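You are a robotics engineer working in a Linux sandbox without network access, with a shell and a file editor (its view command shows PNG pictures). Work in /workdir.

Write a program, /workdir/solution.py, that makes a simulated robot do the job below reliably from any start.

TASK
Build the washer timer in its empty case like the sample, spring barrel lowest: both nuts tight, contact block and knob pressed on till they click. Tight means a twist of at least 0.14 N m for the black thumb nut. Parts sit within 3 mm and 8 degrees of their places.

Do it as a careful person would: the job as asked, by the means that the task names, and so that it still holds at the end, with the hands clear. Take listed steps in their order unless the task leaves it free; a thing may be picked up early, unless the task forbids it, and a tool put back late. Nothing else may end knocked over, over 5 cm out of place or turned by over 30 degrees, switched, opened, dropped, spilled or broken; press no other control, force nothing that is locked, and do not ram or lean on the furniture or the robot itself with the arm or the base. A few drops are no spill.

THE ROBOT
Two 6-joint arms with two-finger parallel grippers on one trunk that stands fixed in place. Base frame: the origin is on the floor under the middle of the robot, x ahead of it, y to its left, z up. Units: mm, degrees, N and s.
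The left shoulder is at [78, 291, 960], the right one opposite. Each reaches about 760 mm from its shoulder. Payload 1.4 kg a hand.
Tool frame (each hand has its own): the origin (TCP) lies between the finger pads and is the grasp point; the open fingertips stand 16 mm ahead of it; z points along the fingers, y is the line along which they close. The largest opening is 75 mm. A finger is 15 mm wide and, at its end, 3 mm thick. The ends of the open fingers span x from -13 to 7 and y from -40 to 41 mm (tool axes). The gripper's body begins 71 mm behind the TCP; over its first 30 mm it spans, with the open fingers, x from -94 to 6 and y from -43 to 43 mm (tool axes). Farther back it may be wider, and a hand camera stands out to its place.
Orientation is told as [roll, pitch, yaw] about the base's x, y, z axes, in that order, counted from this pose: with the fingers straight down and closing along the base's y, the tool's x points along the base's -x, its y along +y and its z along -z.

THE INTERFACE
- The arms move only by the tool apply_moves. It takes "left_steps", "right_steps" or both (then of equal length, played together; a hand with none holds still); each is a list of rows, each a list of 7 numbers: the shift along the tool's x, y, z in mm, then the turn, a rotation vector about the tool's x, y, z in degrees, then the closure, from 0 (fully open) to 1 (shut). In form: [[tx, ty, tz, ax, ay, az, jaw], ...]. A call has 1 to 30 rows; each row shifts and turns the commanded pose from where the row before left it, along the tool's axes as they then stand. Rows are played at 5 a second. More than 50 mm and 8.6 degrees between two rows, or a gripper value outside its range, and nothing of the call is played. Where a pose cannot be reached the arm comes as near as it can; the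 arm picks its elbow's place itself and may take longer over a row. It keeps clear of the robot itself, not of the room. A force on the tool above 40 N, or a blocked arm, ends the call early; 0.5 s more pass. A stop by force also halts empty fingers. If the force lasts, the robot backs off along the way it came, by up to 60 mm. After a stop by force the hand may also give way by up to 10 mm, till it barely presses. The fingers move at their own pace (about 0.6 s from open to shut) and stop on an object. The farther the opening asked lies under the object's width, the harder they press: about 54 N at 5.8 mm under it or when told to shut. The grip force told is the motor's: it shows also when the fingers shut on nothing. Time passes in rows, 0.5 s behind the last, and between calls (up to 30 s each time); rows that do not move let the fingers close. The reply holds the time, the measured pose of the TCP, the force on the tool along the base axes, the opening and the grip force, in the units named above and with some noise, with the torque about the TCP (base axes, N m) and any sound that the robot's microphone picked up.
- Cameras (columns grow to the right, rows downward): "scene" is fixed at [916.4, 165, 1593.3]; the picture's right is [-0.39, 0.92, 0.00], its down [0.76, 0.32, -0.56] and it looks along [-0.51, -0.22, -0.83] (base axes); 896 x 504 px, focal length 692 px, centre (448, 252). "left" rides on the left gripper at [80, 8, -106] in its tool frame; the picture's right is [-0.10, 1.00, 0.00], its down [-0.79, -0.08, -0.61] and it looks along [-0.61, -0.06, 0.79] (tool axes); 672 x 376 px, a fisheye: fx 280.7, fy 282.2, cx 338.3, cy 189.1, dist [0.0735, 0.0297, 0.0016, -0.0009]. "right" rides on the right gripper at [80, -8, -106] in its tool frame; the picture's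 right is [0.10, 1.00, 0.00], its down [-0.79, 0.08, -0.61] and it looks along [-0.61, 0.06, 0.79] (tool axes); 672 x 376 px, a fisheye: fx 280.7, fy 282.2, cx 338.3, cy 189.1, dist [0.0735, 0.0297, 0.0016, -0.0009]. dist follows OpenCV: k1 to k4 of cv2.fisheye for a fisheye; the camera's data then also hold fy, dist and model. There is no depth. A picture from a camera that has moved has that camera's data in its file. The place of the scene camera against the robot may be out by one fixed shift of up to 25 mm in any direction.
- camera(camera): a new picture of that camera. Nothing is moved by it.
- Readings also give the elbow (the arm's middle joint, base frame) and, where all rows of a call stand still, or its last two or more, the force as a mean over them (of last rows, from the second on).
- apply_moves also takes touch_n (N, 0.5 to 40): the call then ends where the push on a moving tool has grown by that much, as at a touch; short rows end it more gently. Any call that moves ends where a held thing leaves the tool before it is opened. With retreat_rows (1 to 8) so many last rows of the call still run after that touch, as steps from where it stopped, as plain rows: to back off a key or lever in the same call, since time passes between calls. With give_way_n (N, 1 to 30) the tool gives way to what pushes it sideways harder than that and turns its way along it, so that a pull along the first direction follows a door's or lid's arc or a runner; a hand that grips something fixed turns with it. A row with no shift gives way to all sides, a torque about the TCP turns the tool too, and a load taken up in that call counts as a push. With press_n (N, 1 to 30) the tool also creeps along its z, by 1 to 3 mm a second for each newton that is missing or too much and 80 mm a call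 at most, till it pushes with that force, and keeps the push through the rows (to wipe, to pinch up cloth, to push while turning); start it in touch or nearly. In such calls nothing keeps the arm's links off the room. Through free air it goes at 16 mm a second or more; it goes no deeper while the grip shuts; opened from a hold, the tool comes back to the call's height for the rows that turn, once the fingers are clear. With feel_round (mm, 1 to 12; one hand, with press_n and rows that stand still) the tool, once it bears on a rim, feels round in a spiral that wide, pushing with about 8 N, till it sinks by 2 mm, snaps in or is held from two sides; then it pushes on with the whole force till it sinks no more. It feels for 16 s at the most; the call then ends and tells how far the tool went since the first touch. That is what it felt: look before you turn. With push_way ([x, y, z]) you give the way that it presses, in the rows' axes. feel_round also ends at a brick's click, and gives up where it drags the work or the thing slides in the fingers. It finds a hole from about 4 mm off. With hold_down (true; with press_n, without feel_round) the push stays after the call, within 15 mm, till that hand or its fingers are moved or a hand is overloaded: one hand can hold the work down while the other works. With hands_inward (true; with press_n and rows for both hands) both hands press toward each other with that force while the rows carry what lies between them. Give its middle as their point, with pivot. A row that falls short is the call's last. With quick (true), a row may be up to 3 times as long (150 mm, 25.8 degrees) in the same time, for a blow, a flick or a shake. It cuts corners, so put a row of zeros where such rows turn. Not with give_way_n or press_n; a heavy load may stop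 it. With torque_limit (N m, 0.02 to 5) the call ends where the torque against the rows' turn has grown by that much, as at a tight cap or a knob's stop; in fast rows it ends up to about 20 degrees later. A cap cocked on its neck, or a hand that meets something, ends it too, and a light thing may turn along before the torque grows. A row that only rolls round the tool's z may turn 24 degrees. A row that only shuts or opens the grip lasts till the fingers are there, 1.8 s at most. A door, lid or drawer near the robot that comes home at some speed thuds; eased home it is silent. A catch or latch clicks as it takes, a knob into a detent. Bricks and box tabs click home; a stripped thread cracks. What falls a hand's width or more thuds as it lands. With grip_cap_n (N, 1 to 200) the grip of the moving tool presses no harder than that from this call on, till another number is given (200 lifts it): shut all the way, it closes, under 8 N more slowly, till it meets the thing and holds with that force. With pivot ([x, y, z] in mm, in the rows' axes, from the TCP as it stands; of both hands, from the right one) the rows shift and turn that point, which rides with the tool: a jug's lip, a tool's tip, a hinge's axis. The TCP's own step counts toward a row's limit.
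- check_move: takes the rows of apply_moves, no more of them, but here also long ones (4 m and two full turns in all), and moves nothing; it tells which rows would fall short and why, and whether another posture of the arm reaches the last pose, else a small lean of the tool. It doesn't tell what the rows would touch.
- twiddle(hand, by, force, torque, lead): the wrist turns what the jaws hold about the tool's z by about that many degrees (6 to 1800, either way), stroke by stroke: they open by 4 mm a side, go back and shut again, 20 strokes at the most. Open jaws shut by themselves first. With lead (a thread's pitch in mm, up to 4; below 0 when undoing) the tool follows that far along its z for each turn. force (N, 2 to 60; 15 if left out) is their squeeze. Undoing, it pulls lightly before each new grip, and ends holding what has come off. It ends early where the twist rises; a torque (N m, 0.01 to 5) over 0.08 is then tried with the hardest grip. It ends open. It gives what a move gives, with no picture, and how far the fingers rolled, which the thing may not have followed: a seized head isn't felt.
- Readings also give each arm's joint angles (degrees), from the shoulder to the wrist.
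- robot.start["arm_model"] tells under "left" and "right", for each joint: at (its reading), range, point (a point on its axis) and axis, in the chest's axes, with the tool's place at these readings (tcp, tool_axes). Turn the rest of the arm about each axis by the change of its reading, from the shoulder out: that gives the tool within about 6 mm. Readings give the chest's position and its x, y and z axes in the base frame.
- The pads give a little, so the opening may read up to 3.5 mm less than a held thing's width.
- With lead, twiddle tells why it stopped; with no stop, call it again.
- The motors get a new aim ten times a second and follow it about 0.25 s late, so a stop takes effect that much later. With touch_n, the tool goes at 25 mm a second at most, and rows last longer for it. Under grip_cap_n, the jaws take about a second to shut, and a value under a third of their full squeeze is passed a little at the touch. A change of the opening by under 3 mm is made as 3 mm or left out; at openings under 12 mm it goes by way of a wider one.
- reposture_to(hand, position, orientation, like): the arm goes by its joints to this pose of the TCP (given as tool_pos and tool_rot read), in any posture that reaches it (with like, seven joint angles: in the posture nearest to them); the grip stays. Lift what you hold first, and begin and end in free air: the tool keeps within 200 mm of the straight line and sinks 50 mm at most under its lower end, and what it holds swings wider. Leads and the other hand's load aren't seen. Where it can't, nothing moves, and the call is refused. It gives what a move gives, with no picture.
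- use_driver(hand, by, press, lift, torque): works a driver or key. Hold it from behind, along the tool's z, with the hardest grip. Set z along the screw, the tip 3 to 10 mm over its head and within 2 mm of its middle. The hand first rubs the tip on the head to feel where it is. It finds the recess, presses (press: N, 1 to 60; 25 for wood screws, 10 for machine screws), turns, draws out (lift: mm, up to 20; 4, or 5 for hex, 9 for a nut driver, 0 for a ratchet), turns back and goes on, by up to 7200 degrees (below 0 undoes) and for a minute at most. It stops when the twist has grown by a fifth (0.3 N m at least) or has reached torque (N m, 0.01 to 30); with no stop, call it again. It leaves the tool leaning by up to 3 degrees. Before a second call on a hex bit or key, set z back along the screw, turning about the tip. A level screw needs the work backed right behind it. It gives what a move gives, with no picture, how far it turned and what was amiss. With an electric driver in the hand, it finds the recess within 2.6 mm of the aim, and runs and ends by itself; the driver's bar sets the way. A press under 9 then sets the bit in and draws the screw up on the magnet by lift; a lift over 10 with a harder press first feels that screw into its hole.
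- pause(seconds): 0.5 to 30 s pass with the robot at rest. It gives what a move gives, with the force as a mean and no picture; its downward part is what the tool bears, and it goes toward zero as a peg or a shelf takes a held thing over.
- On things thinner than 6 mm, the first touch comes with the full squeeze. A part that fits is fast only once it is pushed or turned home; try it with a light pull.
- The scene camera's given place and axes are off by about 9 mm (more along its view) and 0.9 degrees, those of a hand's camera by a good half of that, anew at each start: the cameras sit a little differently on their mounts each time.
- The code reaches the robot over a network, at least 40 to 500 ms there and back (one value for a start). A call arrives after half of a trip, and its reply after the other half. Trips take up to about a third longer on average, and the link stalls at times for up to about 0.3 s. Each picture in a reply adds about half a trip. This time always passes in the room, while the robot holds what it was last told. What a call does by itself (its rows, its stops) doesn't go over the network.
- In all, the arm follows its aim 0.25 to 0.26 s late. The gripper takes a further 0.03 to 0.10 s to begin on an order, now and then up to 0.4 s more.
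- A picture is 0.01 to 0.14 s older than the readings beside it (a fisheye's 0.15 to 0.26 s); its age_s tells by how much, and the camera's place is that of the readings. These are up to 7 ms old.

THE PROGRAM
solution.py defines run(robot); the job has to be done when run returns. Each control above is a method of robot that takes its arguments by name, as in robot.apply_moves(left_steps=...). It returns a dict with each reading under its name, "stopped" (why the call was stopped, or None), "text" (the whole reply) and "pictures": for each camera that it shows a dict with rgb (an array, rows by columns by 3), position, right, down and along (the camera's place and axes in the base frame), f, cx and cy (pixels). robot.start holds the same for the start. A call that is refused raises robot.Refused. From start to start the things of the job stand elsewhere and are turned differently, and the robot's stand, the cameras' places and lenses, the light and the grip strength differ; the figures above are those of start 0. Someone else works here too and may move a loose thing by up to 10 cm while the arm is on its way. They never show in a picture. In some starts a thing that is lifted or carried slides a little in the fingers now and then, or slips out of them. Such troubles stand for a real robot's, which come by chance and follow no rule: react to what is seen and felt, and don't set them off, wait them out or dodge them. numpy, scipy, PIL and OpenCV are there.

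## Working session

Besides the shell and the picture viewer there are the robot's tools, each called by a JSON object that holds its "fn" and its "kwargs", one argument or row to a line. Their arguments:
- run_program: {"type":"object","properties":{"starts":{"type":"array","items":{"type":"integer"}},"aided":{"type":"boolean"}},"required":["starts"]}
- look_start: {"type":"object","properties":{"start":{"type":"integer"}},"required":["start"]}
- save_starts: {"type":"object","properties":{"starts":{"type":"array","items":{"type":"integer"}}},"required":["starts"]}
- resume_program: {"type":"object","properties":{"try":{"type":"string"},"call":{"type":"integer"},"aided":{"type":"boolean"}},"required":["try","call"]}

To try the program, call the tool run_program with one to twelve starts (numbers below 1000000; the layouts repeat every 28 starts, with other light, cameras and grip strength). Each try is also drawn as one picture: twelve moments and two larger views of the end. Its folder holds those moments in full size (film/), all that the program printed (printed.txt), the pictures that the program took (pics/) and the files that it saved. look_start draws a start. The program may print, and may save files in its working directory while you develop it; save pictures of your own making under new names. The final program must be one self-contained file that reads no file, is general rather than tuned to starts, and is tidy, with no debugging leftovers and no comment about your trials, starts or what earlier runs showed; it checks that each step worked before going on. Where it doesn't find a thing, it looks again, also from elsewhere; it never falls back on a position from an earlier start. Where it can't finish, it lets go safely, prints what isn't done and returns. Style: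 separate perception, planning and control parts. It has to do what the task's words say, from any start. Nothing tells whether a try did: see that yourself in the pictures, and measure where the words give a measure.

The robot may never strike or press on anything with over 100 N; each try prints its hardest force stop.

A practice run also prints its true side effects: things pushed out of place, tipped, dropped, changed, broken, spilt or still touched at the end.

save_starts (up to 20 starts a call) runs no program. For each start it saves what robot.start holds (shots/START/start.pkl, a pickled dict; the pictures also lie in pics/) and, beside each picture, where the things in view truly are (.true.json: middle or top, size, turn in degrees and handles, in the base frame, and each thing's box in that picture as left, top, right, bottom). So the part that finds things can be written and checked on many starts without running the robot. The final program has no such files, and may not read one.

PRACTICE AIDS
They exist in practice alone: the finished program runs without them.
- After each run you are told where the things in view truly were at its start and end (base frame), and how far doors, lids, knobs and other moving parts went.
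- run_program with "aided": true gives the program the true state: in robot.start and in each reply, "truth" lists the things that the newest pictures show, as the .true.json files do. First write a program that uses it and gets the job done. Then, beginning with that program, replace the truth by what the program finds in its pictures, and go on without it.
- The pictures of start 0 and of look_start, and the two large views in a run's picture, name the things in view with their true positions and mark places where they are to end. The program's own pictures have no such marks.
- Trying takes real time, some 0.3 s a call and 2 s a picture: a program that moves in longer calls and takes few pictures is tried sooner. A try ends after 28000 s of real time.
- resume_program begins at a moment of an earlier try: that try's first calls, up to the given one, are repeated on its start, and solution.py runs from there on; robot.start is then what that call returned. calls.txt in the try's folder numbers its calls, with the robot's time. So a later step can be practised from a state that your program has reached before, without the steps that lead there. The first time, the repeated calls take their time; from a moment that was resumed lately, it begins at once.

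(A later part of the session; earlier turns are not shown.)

View /workdir/v/a.png

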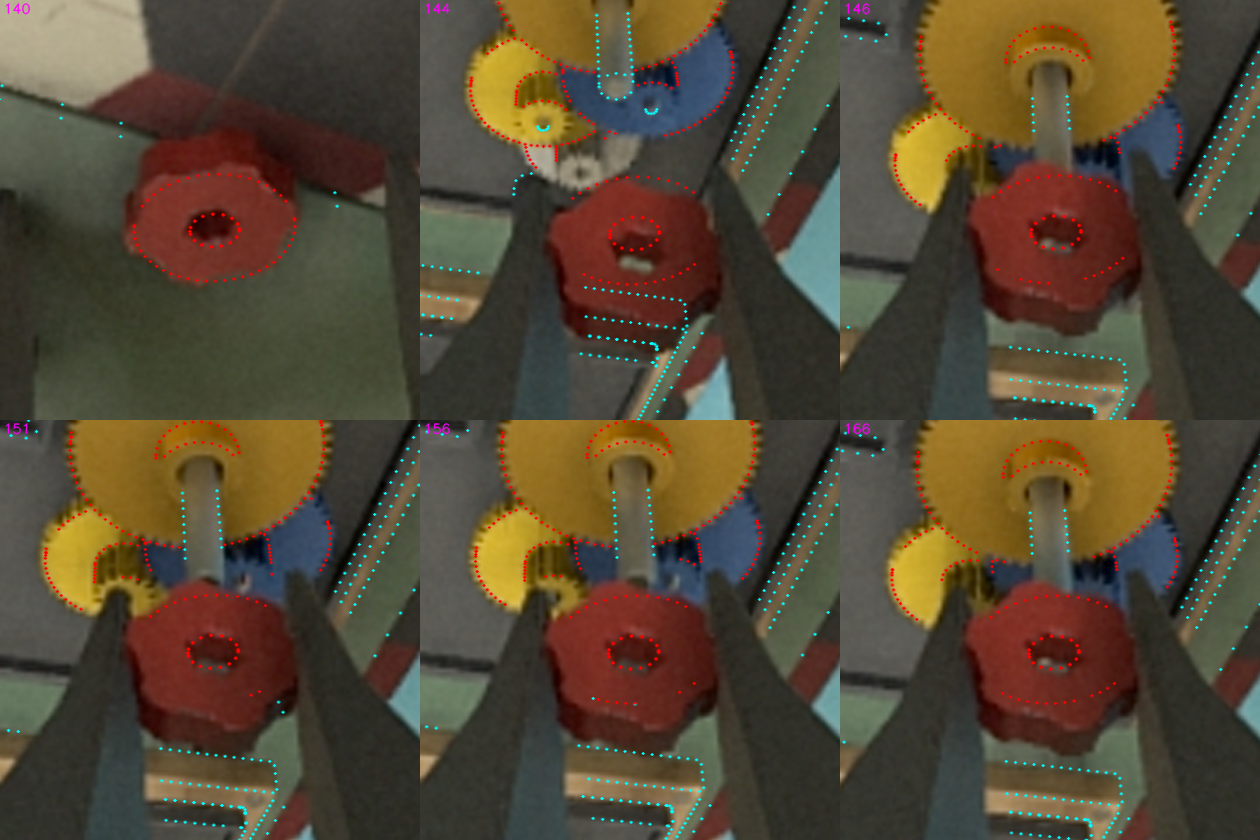

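```bash
cd /workdir; wc -l src/*.py tests/dbg.py; cat src/10_geometry.py src/15_things.py
```

```text
   224 src/10_geometry.py
   209 src/15_things.py
   246 src/20_tracking.py
   247 src/25_finding.py
   151 src/30_kinematics.py
   278 src/35_planning.py
   247 src/50_arm.py
   383 src/60_hand.py
   208 src/70_job.py
    60 tests/dbg.py
  2253 total
"""Builds the washer timer in its empty case.

Lengths are in mm, angles in degrees. Poses are 4x4 matrices in the case frame: its origin lies on
the mat under the middle of the empty case, x points away from the contact block's side, y from the
sample to the empty case, z up.
"""
import re
from dataclasses import dataclass, field

import cv2
import numpy as np
from scipy.spatial.transform import Rotation


# ======================================================================================
# Geometry
# ======================================================================================

UP = np.array([0.0, 0.0, 1.0])


def turn(vector):
    """Rotation matrices of rotation vectors."""
    vector = np.asarray(vector, float)
    flat = Rotation.from_rotvec(np.radians(vector.reshape(-1, 3))).as_matrix()
    return flat.reshape(vector.shape[:-1] + (3, 3))


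def rotvec(axes):
    """Rotation vectors of rotation matrices."""
    flat = Rotation.from_matrix(axes.reshape(-1, 3, 3)).as_rotvec(degrees=True)
    return flat.reshape(axes.shape[:-1])


def frame(axes=np.eye(3), origin=(0, 0, 0)):
    origin = np.asarray(origin, float)
    pose = np.zeros(np.broadcast_shapes(axes.shape[:-2], origin.shape[:-1]) + (4, 4))
    pose[..., :3, :3] = axes
    pose[..., :3, 3] = origin
    pose[..., 3, 3] = 1
    return pose


def inverse(pose):
    back = np.swapaxes(pose[..., :3, :3], -1, -2)
    return frame(back, -(back @ pose[..., :3, 3:])[..., 0])


def moved(pose, points):
    points = np.asarray(points, float)
    if pose.ndim == 2:
        return points @ pose[:3, :3].T + pose[:3, 3]
    return points @ np.swapaxes(pose[..., :3, :3], -1, -2) + pose[..., None, :3, 3]


def nudge(step):
    """The pose of a shift and a rotation vector."""
    step = np.asarray(step, float)
    return frame(turn(step[..., 3:]), step[..., :3])


def step_of(pose):
    """The shift and the rotation vector of a pose."""
    return np.concatenate([pose[..., :3, 3], rotvec(pose[..., :3, :3])], -1)


def shifted(pose, shift):
    return frame(pose[..., :3, :3], pose[..., :3, 3] + shift)


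def raised(pose, height):
    return shifted(pose, UP * height)


def about_z(angle):
    return turn(np.asarray(angle, float)[..., None] * UP)


def upright(origin, yaw=0.0):
    return frame(about_z(yaw), origin)


def yaw_of(pose):
    return np.degrees(np.arctan2(pose[..., 1, 0], pose[..., 0, 0]))


def lean_of(pose):
    return np.degrees(np.arccos(np.clip(pose[..., 2, 2], -1, 1)))


def wrapped(angle):
    return (angle + 180) % 360 - 180


def length(vectors):
    return np.linalg.norm(vectors, axis=-1)


def unit(vectors):
    return vectors / np.maximum(length(vectors), 1e-9)[..., None]


def between(start, end, share):
    """Poses on the straight way from start to end."""
    share = np.asarray(share, float)[..., None]
    axes = turn(share * rotvec(end[:3, :3] @ start[:3, :3].T)) @ start[:3, :3]
    return frame(axes, start[:3, 3] + share * (end[:3, 3] - start[:3, 3]))


FINGERS_DOWN = np.diag([-1.0, 1.0, -1.0])


def tool_axes(tilt, heading):
    """Fingers that close level and lean by tilt towards the heading; the camera is behind them."""
    return about_z(heading) @ turn(np.asarray(tilt, float)[..., None] * (0, -1, 0)) @ FINGERS_DOWN


def level_axes(tool):
    """The level way in which a tool's camera looks, the way across it, and up."""
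    across = unit(tool[:3, 1] * (1, 1, 0))
    return np.array([np.cross(across, UP), across, UP]).T


class Solid:
    """A rigid thing made of boxes (x0, x1, y0, y1, z0, z1, stuff) and of cylinders along z
    (x, y, radius, z0, z1, stuff)."""

    def __init__(self, boxes=(), cylinders=(), spacing=3.0):
        self.boxes = np.array([b[:6] for b in boxes], float).reshape(-1, 3, 2)
        self.cylinders = np.array([c[:5] for c in cylinders], float).reshape(-1, 5)
        self.stuff = np.array([STUFFS.index(p[-1]) for p in (*boxes, *cylinders)])
        self._lay_edges(spacing)
        self.middle = (self.points.min(0) + self.points.max(0)) / 2
        self.radius = length(self.points - self.middle).max() + 1

    def _lay_edges(self, spacing):
        def spread(count):
            count = max(2, int(count))
            return (np.arange(count) + 0.5) / count

        points, tangents, flanks = [], [], []
        for box in self.boxes:
            for axis in range(3):
                span = box[axis, 1] - box[axis, 0]
                along = box[axis, 0] + span * spread(span / spacing / (1 if span < 200 else 3))
                first, second = (a for a in range(3) if a != axis)
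                for a in box[first]:
                    for b in box[second]:
                        edge = np.zeros((len(along), 3))
                        edge[:, axis], edge[:, first], edge[:, second] = along, a, b
                        points.append(edge)
                        tangents.append(np.tile(np.eye(3)[axis], (len(along), 1)))
        for x, y, radius, low, high in self.cylinders:
            angle = 2 * np.pi * spread(max(12, 2 * np.pi * radius / spacing))
            cos, sin = np.cos(angle), np.sin(angle)
            for z in (low, high):
                points.append(np.c_[x + radius * cos, y + radius * sin, z + 0 * cos])
                tangents.append(np.c_[-sin, cos, 0 * cos])
            for share in spread(1.5 * (high - low) / spacing):
                flanks += [(x, y, radius, low + share * (high - low), side) for side in (-1, 1)]
        self.points, self.tangents = np.vstack(points), np.vstack(tangents)
        self.flanks = np.array(flanks).reshape(-1, 5)

    def hulls(self):
        """The corner points of each box and cylinder."""
        ring = np.exp(1j * np.linspace(0, 2 * np.pi, 16, endpoint=False))
        hulls = [np.stack(np.meshgrid(*box), -1).reshape(-1, 3) for box in self.boxes]
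        for x, y, radius, *ends in self.cylinders:
            hulls.append(np.array([(x + p.real, y + p.imag, z) for p in radius * ring for z in ends]))
        return hulls

    def edges(self, eye):
        """Points and tangents of all edges, with the cylinders' outlines as seen from the eye."""
        x, y, radius, z, side = self.flanks.T
        away = np.hypot(eye[0] - x, eye[1] - y)
        angle = np.arctan2(eye[1] - y, eye[0] - x) + side * np.arccos(np.minimum(radius / away, 1))
        outline = np.c_[x + radius * np.cos(angle), y + radius * np.sin(angle), z]
        return np.vstack([self.points, outline]), np.vstack([self.tangents, np.tile(UP, (len(x), 1))])

    def cast(self, eye, rays):
        """For each ray: the range of its first hit, the stuff there and the axis of the face."""
        reach = np.full(len(rays), np.inf)
        stuff = np.zeros(len(rays), int)
        face = np.full(len(rays), 2)
        slope = 1 / np.where(np.abs(rays) < 1e-9, 1e-9, rays)
        for box, kind in zip(self.boxes, self.stuff):
            a, b = (box[:, 0] - eye) * slope, (box[:, 1] - eye) * slope
            enter = np.minimum(a, b)
            near = enter.max(1)
            hit = (near < np.maximum(a, b).min(1)) & (near > 0) & (near < reach)
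            reach[hit], stuff[hit], face[hit] = near[hit], kind, enter[hit].argmax(1)
        flat = np.maximum(rays[:, 0] ** 2 + rays[:, 1] ** 2, 1e-12)
        for (x, y, radius, low, high), kind in zip(self.cylinders, self.stuff[len(self.boxes):]):
            off = eye[:2] - (x, y)
            mid = -(rays[:, :2] @ off) / flat
            square = mid * mid - (off @ off - radius * radius) / flat
            k = np.flatnonzero(square > 0)
            half = np.sqrt(square[k])
            a, b = (low - eye[2]) * slope[k, 2], (high - eye[2]) * slope[k, 2]
            cap = np.minimum(a, b)
            near = np.maximum(mid[k] - half, cap)
            hit = (near < np.minimum(mid[k] + half, np.maximum(a, b))) & (near > 0) & (near < reach[k])
            k = k[hit]
            reach[k], stuff[k], face[k] = near[hit], kind, np.where(near[hit] == cap[hit], 2, 0)
        return reach, stuff, face


def cast(bodies, eye, rays):
    """For each ray: the range of its first hit on (solid, pose) pairs, the stuff there, and if it faces up."""
    reach = np.full(len(rays), np.inf)
    stuff = np.zeros(len(rays), int)
    top = np.ones(len(rays), bool)
    for solid, pose in bodies:
        to_middle = moved(pose, solid.middle) - eye
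        k = np.flatnonzero(to_middle @ to_middle - (rays @ to_middle) ** 2 < solid.radius ** 2)
        if len(k):
            found = solid.cast(moved(inverse(pose), eye), rays[k] @ pose[:3, :3])
            nearer = found[0] < reach[k]
            k = k[nearer]
            reach[k], stuff[k], face = (column[nearer] for column in found)
            top[k] = np.abs(pose[2, face]) > 0.7
    return reach, stuff, top


# ======================================================================================
# What the things and the hand look like
# ======================================================================================

COLOURS = {
    "unknown": (np.nan,) * 3, "steel": (np.nan,) * 3, "wood": (.68, .52, .35), "tray": (.30, .30, .31),
    "mat": (.40, .50, .40), "white": (.85, .85, .83), "yellow": (.80, .62, .12), "blue": (.20, .32, .62),
    "brass": (.85, .62, .18), "red": (.70, .22, .20), "black": (.17, .17, .17), "cream": (.80, .78, .68),
    "brown": (.58, .36, .27), "grey": (.58, .58, .58), "clear": (.60, .63, .62), "bore": (.04, .04, .04),
}
STUFFS = list(COLOURS)
PALETTE = np.array(list(COLOURS.values()))

FLOOR = 15.0
POST_TOP = 52.7
PLATE_TOP = 56.7
STUD_TOP = 66.0
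SHAFT_TOP = 67.7
POSTS = ((0.0, -60.0), (0.0, 60.0))
SHAFT = (0.0, 22.0)
POCKET = (-35.0, 22.0)
PINS = {"white": (8.07, -36.5, 16.9), "yellow": (-5.47, -17.5, 21.9), "blue": (15.3, -3.0, 26.9)}
PIN_LENGTH = 15.6


def walls(x, y, half_x, half_y, thick, low, high):
    return [(x - half_x, x - half_x + thick, y - half_y, y + half_y, low, high, "tray"),
            (x + half_x - thick, x + half_x, y - half_y, y + half_y, low, high, "tray"),
            (x - half_x, x + half_x, y - half_y, y - half_y + thick, low, high, "tray"),
            (x - half_x, x + half_x, y + half_y - thick, y + half_y, low, high, "tray")]


def housing(x, y):
    boxes = [(x - 55.5, x + 55.5, y - 79.1, y + 79.1, 0, 12, "wood"),
             (x - 47.85, x + 47.85, y - 68.9, y + 68.9, 12, FLOOR, "tray")]
    return boxes + walls(x, y, 47.85, 68.9, 2.6, 12, 19.6)


def case_solid():
    cylinders = [(*SHAFT, 3, FLOOR, SHAFT_TOP, "steel")]
    cylinders += [(x, y, 3.1, 12, 12.8, "steel") for x in (-50, 50) for y in (-74, 74)]
    for x, y in POSTS:
        cylinders += [(x, y, 5, FLOOR, POST_TOP, "tray"), (x, y, 2, POST_TOP, STUD_TOP, "steel")]
    for x, y, seat in PINS.values():
        cylinders += [(x, y, 3.9, FLOOR, seat, "tray"), (x, y, 1.2, seat, seat + PIN_LENGTH, "steel")]
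    return Solid(housing(0, 0) + walls(*POCKET, 9, 17, 2.7, FLOOR, 20.8), cylinders)


HERE = np.eye(4)
CASE = case_solid()
SAMPLE_AT = (8.0, -197.6)
MAT_EDGES = np.array([(-166.7, 75.5), (-295.2, 289.7)])
TABLE = -3.0
BENCH = Solid([(*MAT_EDGES.ravel(), TABLE, 0, "mat")] + housing(*SAMPLE_AT))
SIGN = Solid([(54, 64, -238, -158, 64, 95, "unknown"), (56, 66, -202, -194, 0, 95, "unknown")])
PLATE_AT = (-106.1, -194.7, 10.0)
TRESTLE = Solid([(-24, 24, y - 3.5, y + 3.5, -10, 0, "wood") for y in (-40, 40)])


def ground_at(points):
    """The height of the mat or the table under points."""
    inside = (points[..., :2] > MAT_EDGES[:, 0]) & (points[..., :2] < MAT_EDGES[:, 1])
    return np.where(inside.all(-1), 0, TABLE)


# The rim of a finger's pad (x, z), from its tip backwards, and the finger's thickness along z.
PAD_RIM = np.array([(4.2, 15.6), (3.1, 15.2), (-0.1, 15), (-2.9, 14.4), (-7, 11), (-9.25, 9.5), (-12.3, 5.3),
                    (-16.1, 1.1), (-19.45, -2.9), (-22.8, -7), (-26.6, -10.6), (-30.5, -14.2)])
FINGER_BACK = 6.5
FINGER_THICKNESS = np.array([(13.6, 3.2), (9.8, 3.84), (5.3, 4.6), (0.6, 5.3), (-3, 6.1), (-6.8, 6.8),
                             (-10.8, 7.4), (-17.8, 9.9), (-24, 12.6), (-30.4, 14.9), (-35.2, 17.5),
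                             (-53, 24.6)])
FINGERTIP = np.array([4.5, 0, 15.7])    # the lowest point of a leaning finger
FULL_OPENING = 75.0


def finger_lines(opening, side):
    """The far rim of a finger's pad and the near outer edge of the finger, in the tool frame."""
    rim = np.c_[PAD_RIM[:, 0], np.full(len(PAD_RIM), side * opening / 2), PAD_RIM[:, 1]]
    z, thickness = FINGER_THICKNESS.T
    return rim, np.c_[np.full(len(z), FINGER_BACK), side * (opening / 2 + thickness), z]


def shut_hand():
    """Points over the fingers and, with some room to spare, over the gripper, its camera and the wrist.

    A fourth column tells to which side a point moves as the fingers open.
    """
    points = []
    for z in (15.7, 14.4, *np.arange(12, -30, -3), *np.arange(-32, -72, -6)):
        front = np.interp(-z, [*-PAD_RIM[:, 1], 72], [*PAD_RIM[:, 0], -85])
        back = FINGER_BACK if z < 14 else FINGERTIP[0] + FINGERTIP[2] - z
        thickness = np.interp(-z, -FINGER_THICKNESS[:, 0], FINGER_THICKNESS[:, 1])
        for x in np.linspace(front, back, int(min(2 + (back - front) / 4, 9))):
            points += [(x, side * out, z, side) for side in (-1, 1) for out in (0, thickness)]
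    points += [(x, y, -68, 0) for x in np.linspace(-98, 10, 9) for y in np.linspace(-48, 48, 7)]
    ball = unit(np.array([(x, y, z) for x in (0, 1, 2) for y in (-2, -1, 0, 1, 2) for z in (-2, -1, 1, 2)]))
    for centre, radius in (((80, 0, -106), 24), ((20, 0, -130), 35), ((-44, 0, -190), 55)):
        points += [(*point, 0) for point in centre + radius * ball]
    return np.array(points)


SHUT_HAND = shut_hand()


def hand_points(opening):
    return SHUT_HAND[:, :3] + np.asarray(opening)[..., None, None] * SHUT_HAND[:, 3:] * (0, 0.5, 0)


# ======================================================================================
# The parts and the ways to hold them
# ======================================================================================

@dataclass(eq=False)
class Part:
    """A part of the timer. Its frame lies in the middle of its underside as it is built in."""
    name: str
    solid: Solid
    seat: np.ndarray        # its pose when built in
    entry: float            # how far over its seat it meets its pin, stud, shaft or pocket
    grips: np.ndarray       # tool poses in its frame
    widths: np.ndarray      # between the fingers, for each grip
    kind: str = "round"     # or "block" or "plate"
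    fastening: str = ""     # "click" or "thread"
    hub: bool = False       # it is held by a hub over a wider disc
    teeth: float = 0.0      # their depth
    pose: np.ndarray = None
    mounted: bool = False   # it sits on its pin, stud or shaft or in its pocket
    done: bool = False

    def __post_init__(self):
        self.widths = np.broadcast_to(self.widths, len(self.grips))
        self.corners = np.vstack(self.solid.hulls())
        self.round = self.kind == "round"


def stack(bore, *discs):
    """A round solid from the radius of its bore and (radius, top, stuff) of its discs, the lowest first."""
    lows = [0] + [top for _, top, _ in discs]
    cylinders = [(0, 0, radius, low, top, stuff) for (radius, top, stuff), low in zip(discs, lows)]
    if bore:
        cylinders.append((0, 0, bore, lows[-1] - 0.1, lows[-1] + 0.02, "bore"))
    return Solid(cylinders=cylinders, spacing=1.5)


TILTS = np.arange(-10.0, 51, 5)
ALL_ROUND = upright(np.zeros(3), np.arange(0.0, 360, 10))
LYING = frame(turn((0, 90, 0)), (-15, 0, 6))        # the contact block with its strips up
LEANING = frame(turn((0, 12, 0)), (0, 0, 1.3))      # the same, about to tip onto its foot


def pinches(tip, tilts=TILTS):
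    """Tool poses whose pads shut on the z axis with the fingertips at that height."""
    axes = tool_axes(tilts, 0.0)
    return frame(axes, np.c_[0.11 * tilts - 4.4, 0 * tilts, tip + 0 * tilts] - axes @ FINGERTIP)


def round_part(name, solid, place, peg_top, width, tip, **more):
    return Part(name, solid, upright(place), peg_top - place[2], pinches(tip), width, **more)


def gear(colour, radius):
    solid = stack(1.75, (radius, 4.1, colour), (6.33, 14.1, colour))
    pin = PINS[colour]
    return round_part(f"{colour} gear", solid, pin, pin[2] + PIN_LENGTH, 13, 5.5, hub=True, teeth=2.2)


def contact_block():
    boxes = [(-5.95, 5.95, -13.9, 13.9, 0, 29.2, "brown")]
    for y in (-8, 0, 8):
        boxes += [(-6.3, -5.8, y - 2.16, y + 2.16, 11.8, 29.8, "brass"),
                  (-6.3, 6.3, y - 2.16, y + 2.16, 29.1, 29.8, "brass")]
    axes = np.concatenate([tool_axes(np.arange(-135.0, 136, 5), heading) for heading in (0.0, 180.0)])
    by_sides = frame(axes, (-1.5, 0, 20) - axes @ (0.5, 0, 9.5))
    by_ends = np.concatenate([inverse(LYING) @ upright((0, 0, 0), heading) @ pinches(3) for heading in (-90, 90)])
    widths = [28] * len(by_sides) + [30] * len(by_ends)
    return Part("contact block", Solid(boxes, spacing=1.5), upright((*POCKET, FLOOR)), 5.8,
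                np.concatenate([by_sides, by_ends]), widths, "block", "click")


def top_plate():
    holes = [(x, y, radius, 3.9, 4.02, "bore") for (x, y), radius in zip((*POSTS, SHAFT), (3.05, 3.05, 3.5))]
    solid = Solid([(-20, 20, -71, 71, 0, 4, "clear")], holes, spacing=1.5)
    grips = [upright((0, y, 0), heading + skew) @ pinches(-2.5) for heading in (-90, 90)
             for y, skew in ((-20, 0), (0, 0), (20, 0), (60, 0), (60, -15), (60, 15))]
    return Part("top plate", solid, upright((0, 0, POST_TOP)), SHAFT_TOP - POST_TOP, np.concatenate(grips), 40, "plate")


def timer_parts():
    """All parts in the order of building."""
    barrel = stack(4.15, (18.8, 10.7, "grey"), (6.85, 16.7, "grey"))
    brass = stack(3.75, (22.95, 3.9, "brass"), (7.5, 9.8, "brass"))
    cam = stack(3.75, (12.2, 7.8, "red"))
    nut = stack(3.25, (9.85, 12, "black"))
    knob = stack(0, (15.75, 16.7, "cream"), (13.9, 18.7, "cream"))
    return [round_part("spring barrel", barrel, (*SHAFT, FLOOR), SHAFT_TOP, 14, 11, hub=True),
            gear("white", 14.05), gear("yellow", 17.05), gear("blue", 19),
            round_part("brass gear", brass, (*SHAFT, 31.8), SHAFT_TOP, 15, 4.1, hub=True, teeth=2.2),
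            round_part("switch cam", cam, (*SHAFT, 41.7), SHAFT_TOP, 25, 1.5, teeth=4),
            contact_block(), top_plate(),
            *(round_part("thumb nut", nut, (*post, PLATE_TOP), STUD_TOP, 20, 3, fastening="thread") for post in POSTS),
            round_part("knob", knob, (*SHAFT, PLATE_TOP + 2.1), SHAFT_TOP, 32, 8, fastening="click")]


SAMPLE_PARTS = [(part.solid, shifted(part.seat, (*SAMPLE_AT, 0))) for part in timer_parts()]
FURNITURE = [(SIGN, HERE), (TRESTLE, upright(PLATE_AT)), *SAMPLE_PARTS]
HOUSINGS = [(CASE, HERE), (BENCH, HERE)]
```

```bash
cd /workdir; cat src/20_tracking.py
```

```text
# ======================================================================================
# Perception: pictures and the fitting of models to their edges
# ======================================================================================

class Picture:
    """A camera picture with its lens."""

    def __init__(self, data):
        self.image = data["rgb"].astype(np.float32) / 255
        self.linear = self.image ** 2.2
        self.focal = np.array([data["f"], data.get("fy", data["f"])])
        self.centre = np.array([data["cx"], data["cy"]]) - 0.5
        self.fisheye = data["dist"] if data.get("model") == "fisheye" else None
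        axes = Rotation.from_matrix(np.array([data["right"], data["down"], data["along"]]).T)
        self.told = frame(axes.as_matrix(), data["position"])
        self.hidden = np.zeros(self.image.shape[:2], np.uint8)
        self.pose = None

    def _bend(self, angle):
        return angle * np.polyval([*self.fisheye[::-1], 1], angle * angle)

    def project(self, points):
        """Pixels of points in the camera's frame."""
        if self.fisheye is None:
            return points[..., :2] / np.maximum(points[..., 2:], 1e-3) * self.focal + self.centre
        off_axis = np.maximum(length(points[..., :2]), 1e-9)
        bent = self._bend(np.minimum(np.arctan2(off_axis, points[..., 2]), 1.5))
        return points[..., :2] * (bent / off_axis)[..., None] * self.focal + self.centre

    def pixels(self, points):
        """Pixels of points in the case frame."""
        return self.project(moved(inverse(self.pose), points))

    def rays(self, pixels):
        flat = (pixels - self.centre) / self.focal
        if self.fisheye is None:
            return unit(np.concatenate([flat, np.ones_like(flat[..., :1])], -1))
        angles = np.linspace(0, 1.5, 1501)
        angle = np.interp(length(flat), self._bend(angles), angles)[..., None]
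        return np.concatenate([unit(flat) * np.sin(angle), np.cos(angle)], -1)

    def shows(self, pixels, border=4):
        """Which pixels lie in the picture and are not hidden by the hand."""
        rows, columns = self.hidden.shape
        u, v = np.round(pixels[..., 0]).astype(int), np.round(pixels[..., 1]).astype(int)
        inside = (u >= border) & (u < columns - border) & (v >= border) & (v < rows - border)
        return inside & (self.hidden[np.where(inside, v, 0), np.where(inside, u, 0)] == 0)

    def hide(self, points, margin=3):
        """Marks the outline of points in the camera's frame as hidden."""
        hull = cv2.convexHull(np.round(self.project(points)).astype(np.int32))
        cv2.fillConvexPoly(self.hidden, hull, 1)
        cv2.polylines(self.hidden, [hull], True, 1, 2 * margin)

    def hide_hand(self, mount, opening):
        """Marks the fingers and the gripper's body as hidden; mount is the camera in the tool frame."""
        to_camera = inverse(mount)
        for side in (-1, 1):
            rim, edge = finger_lines(opening, side)
            root = [(-75, side * opening / 2, -62), (FINGER_BACK, side * (opening / 2 + 25), -58)]
            self.hide(moved(to_camera, np.vstack([rim, edge[:7]])))
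            self.hide(moved(to_camera, np.vstack([rim[5:], edge[6:], root])))
        wide = max(50, opening / 2 + 26)
        body = [(x, y, z) for x in (-94, 9) for y in np.linspace(-wide, wide, 7) for z in (-53, -110)]
        self.hide(moved(to_camera, body))


def sample(image, pixels):
    pixels = pixels.astype(np.float32)
    return cv2.remap(image, pixels[..., 0], pixels[..., 1], cv2.INTER_CUBIC, borderMode=cv2.BORDER_REPLICATE)


@dataclass
class Outline:
    """Edge points that a picture should show."""
    points: np.ndarray      # in the frame of the tracked thing
    normals: np.ndarray     # in the picture
    contrast: np.ndarray    # change of colour along the normal; NaN where it is not known
    stuff: np.ndarray       # behind and ahead of the edge


def outline_of(picture, solids, pose, others=(), width=2.0, tops_only=False):
    """The visible, clean edges of solids that stand at pose among the other bodies."""
    to_camera = inverse(picture.pose) @ pose
    eye = picture.pose[:3, 3]
    bodies = [(solid, pose) for solid in solids] + list(others)
    edges = [solid.edges(inverse(to_camera)[:3, 3]) for solid in solids]
    points, tangents = (np.vstack(column) for column in zip(*edges))
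    seen = moved(to_camera, points)
    pixels = picture.project(seen)
    along = (picture.project(seen + 0.1 * tangents @ to_camera[:3, :3].T) - pixels) * 10
    k = np.flatnonzero(picture.shows(pixels) & (seen[:, 2] > 10) & (length(along) > 0.25))
    sight = moved(pose, points[k]) - eye
    k = k[cast(bodies, eye, unit(sight))[0] > length(sight) - 0.3]
    normals = unit(along[k])[:, ::-1] * (-1, 1)
    probes = pixels[k, None] + np.array([-width, -0.25, 0.25, width])[:, None] * normals[:, None]
    _, stuff, top = cast(bodies, eye, picture.rays(probes).reshape(-1, 3) @ picture.pose[:3, :3].T)
    stuff, top = stuff.reshape(-1, 4), top.reshape(-1, 4)
    look = 2 * stuff + top
    clean = (look[:, 1] != look[:, 2]) & (look[:, 0] == look[:, 1]) & (look[:, 2] == look[:, 3])
    if tops_only:
        clean &= (np.isin(stuff[:, 1:3], solids[0].stuff) & top[:, 1:3]).any(1)
    colour = PALETTE[stuff[:, 1:3]] * np.where(top[:, 1:3], 1, 0.5)[..., None]
    return Outline(points[k][clean], normals[clean], (colour[:, 1] - colour[:, 0])[clean], stuff[clean, 1:3])


def find_edges(image, pixels, normals, contrast, reach):
    """Offset along the normal and strength of the likeliest edge near each pixel of a linear image."""
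    offsets = np.arange(-reach - 2, reach + 2.01, 0.5)
    line = pixels[:, None] + offsets[:, None] * normals[:, None]
    across = (normals[:, ::-1] * (-1, 1))[:, None]
    profile = sum(sample(image, line + side * across) for side in (-1, 0, 1)) / 3
    slope = (profile[:, 4:] - profile[:, :-4]) * 0.45 / (np.abs(profile).mean((1, 2), keepdims=True) + 0.01) ** 0.55
    offsets = offsets[2:-2]
    known = np.isfinite(contrast[:, 0])
    expected = np.where(known[:, None], contrast, 1)
    expected = unit(expected - 0.7 * expected.mean(1, keepdims=True))
    strength = np.where(known[:, None], np.einsum("nkc,nc->nk", slope, expected), length(slope))
    inner = strength[:, 1:-1]
    peak = (inner >= strength[:, :-2]) & (inner > strength[:, 2:]) & (inner > 0)
    rank = np.where(peak, np.sqrt(np.abs(inner)) * np.exp(-0.5 * (offsets[1:-1] / reach) ** 2), 0)
    best, each = rank.argmax(1) + 1, np.arange(len(rank))
    before, at, after = (strength[each, best + k] for k in (-1, 0, 1))
    fine = 0.25 * np.clip((before - after) / np.minimum(before - 2 * at + after, -1e-9), -1, 1)
    return offsets[best] + fine, np.where(rank.max(1) > 0, at, 0)


@dataclass
class Fit:
    """The result of fitting a model to a picture."""
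    pose: np.ndarray
    information: np.ndarray = field(default_factory=lambda: np.zeros((6, 6)))
    support: float = 0.0    # share of the expected edge points that were found
    count: int = 0          # number of the expected edge points


EDGE_NOISE = 0.8    # px; neighbouring edge points share their errors


def fit_edges(image, lens, start, doubt, outline_at, reaches):
    """Moves a pose (thing to camera) until its outline lies on the image's edges.

    doubt is the covariance of the start as a step in the thing's own frame; outline_at gives the
    Outline for a pose; reaches are the search widths in pixels, round by round.
    """
    prior = np.linalg.inv(doubt)
    total, fit = np.zeros(6), Fit(start)
    for reach in reaches:
        pose = start @ nudge(total)
        outline = outline_at(pose)
        if len(outline.points) < 8:
            return Fit(start)
        pixels = lens.project(moved(pose, outline.points))
        offset, strength = find_edges(image, pixels, outline.normals, outline.contrast, reach)
        probes = pose @ nudge(np.eye(6) * 1e-3)
        slopes = np.einsum("kni,ni->nk", lens.project(moved(probes, outline.points)) - pixels, outline.normals) * 1e3
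        trust = np.clip(strength / 0.08, 0, 1) ** 2
        step = np.zeros(6)
        for scale in np.geomspace(reach, max(0.4, reach / 5), 8):
            weight = trust / (1 + ((offset - slopes @ step) / scale) ** 2) ** 2 / max(EDGE_NOISE, scale / 2) ** 2
            information = slopes.T @ (slopes * weight[:, None])
            step = np.linalg.solve(information + prior, slopes.T @ (weight * offset) - prior @ total)
        total = step_of(nudge(total) @ nudge(step))
        support = np.mean(trust * (np.abs(offset - slopes @ step) < 0.7))
        fit = Fit(start @ nudge(total), information, support, len(offset))
    return fit


def fit_thing(picture, solid, pose, doubt, others=(), reaches=(6, 3, 2, 1.5), teeth=0.0):
    """Fits the pose of a thing to a picture whose own pose is known; teeth of that depth are blurred away."""
    def outline_at(to_camera):
        return outline_of(picture, [solid], picture.pose @ to_camera, others, tops_only=len(solid.cylinders) > 0)

    start = inverse(picture.pose) @ pose
    blur = 0.35 * teeth * picture.focal[0] / length(start[:3, 3])
    image = cv2.GaussianBlur(picture.linear, (0, 0), blur) if blur > 0.5 else picture.linear
    fit = fit_edges(image, picture, start, doubt, outline_at, reaches)
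    fit.pose = picture.pose @ fit.pose
    return fit


def adjoint(pose):
    """Turns a small step in the frame at pose into the same motion in the outer frame."""
    axes, (x, y, z) = pose[:3, :3], pose[:3, 3]
    lever = np.radians(np.array([[0, -z, y], [z, 0, -x], [-y, x, 0]]))
    return np.block([[axes, lever @ axes], [np.zeros((3, 3)), axes]])


def spread(shift, angle):
    """The covariance of a step from its standard deviations."""
    return np.diag(np.r_[np.broadcast_to(shift, 3), np.broadcast_to(angle, 3)].astype(float) ** 2)


def along_own_axes(pose, doubt):
    """The covariance of a step along the outer axes, told along the axes of a pose."""
    back = np.kron(np.eye(2), pose[:3, :3].T)
    return back @ doubt @ back.T


def fit_camera(picture, doubt, others=(), reaches=(6, 3, 2, 1.5)):
    """Fits the pose of a picture to the case, the sample and the mat."""
    guess = picture.pose
    to_case = adjoint(guess)

    def outline_at(to_camera):
        picture.pose = inverse(to_camera)
        return outline_of(picture, (CASE, BENCH), np.eye(4), others)

    fit = fit_edges(picture.linear, picture, inverse(guess), to_case @ doubt @ to_case.T, outline_at, reaches)
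    picture.pose = guess
    pose = inverse(fit.pose)
    to_case = adjoint(pose)
    return Fit(pose, to_case.T @ fit.information @ to_case, fit.support, fit.count)


def fit_mount(pictures, told_mount):
    """Where a hand's camera truly sits in the tool frame, from pictures with the fingers open."""
    lens, image = pictures[0], np.mean([p.linear for p in pictures], 0)
    points, tangents, outward = [], [], []
    for side in (-1, 1):
        for line, out in zip(finger_lines(FULL_OPENING, side), (-side, side)):
            for share in (0.17, 0.5, 0.83):
                points.append(line[:-1] + share * np.diff(line, axis=0))
                tangents.append(unit(np.diff(line, axis=0)))
                outward.append(np.tile((0, out, 0), (len(line) - 1, 1)))
    points, tangents, outward = np.vstack(points), np.vstack(tangents), np.vstack(outward)

    def outline_at(pose):
        pixels = lens.project(moved(pose, points))
        normals = unit(lens.project(moved(pose, points + 0.1 * tangents)) - pixels)[:, ::-1] * (-1, 1)
        normals *= np.sign(np.sum(normals * (lens.project(moved(pose, points + outward)) - pixels), 1))[:, None]
        return Outline(points, normals, np.ones((len(points), 3)), None)

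    start = inverse(told_mount)
    normals = outline_at(start).normals
    bright = cv2.GaussianBlur(np.log(image.max(2) + 0.02), (0, 0), 1.5)
    grid = np.arange(-15, 15.1, 1.5)
    starts = start @ frame(origin=np.stack(np.meshgrid(grid, grid, grid), -1).reshape(-1, 3))
    pixels = lens.project(moved(starts, points))
    rise = sample(bright, pixels + 2 * normals) - sample(bright, pixels - 2 * normals)
    start = starts[np.minimum(rise, 1).sum(1).argmax()]
    fit = fit_edges(image, lens, start, spread(5, 0.4), outline_at, (4, 3, 2, 1.5))
    fit.pose = inverse(fit.pose)
    return fit
```

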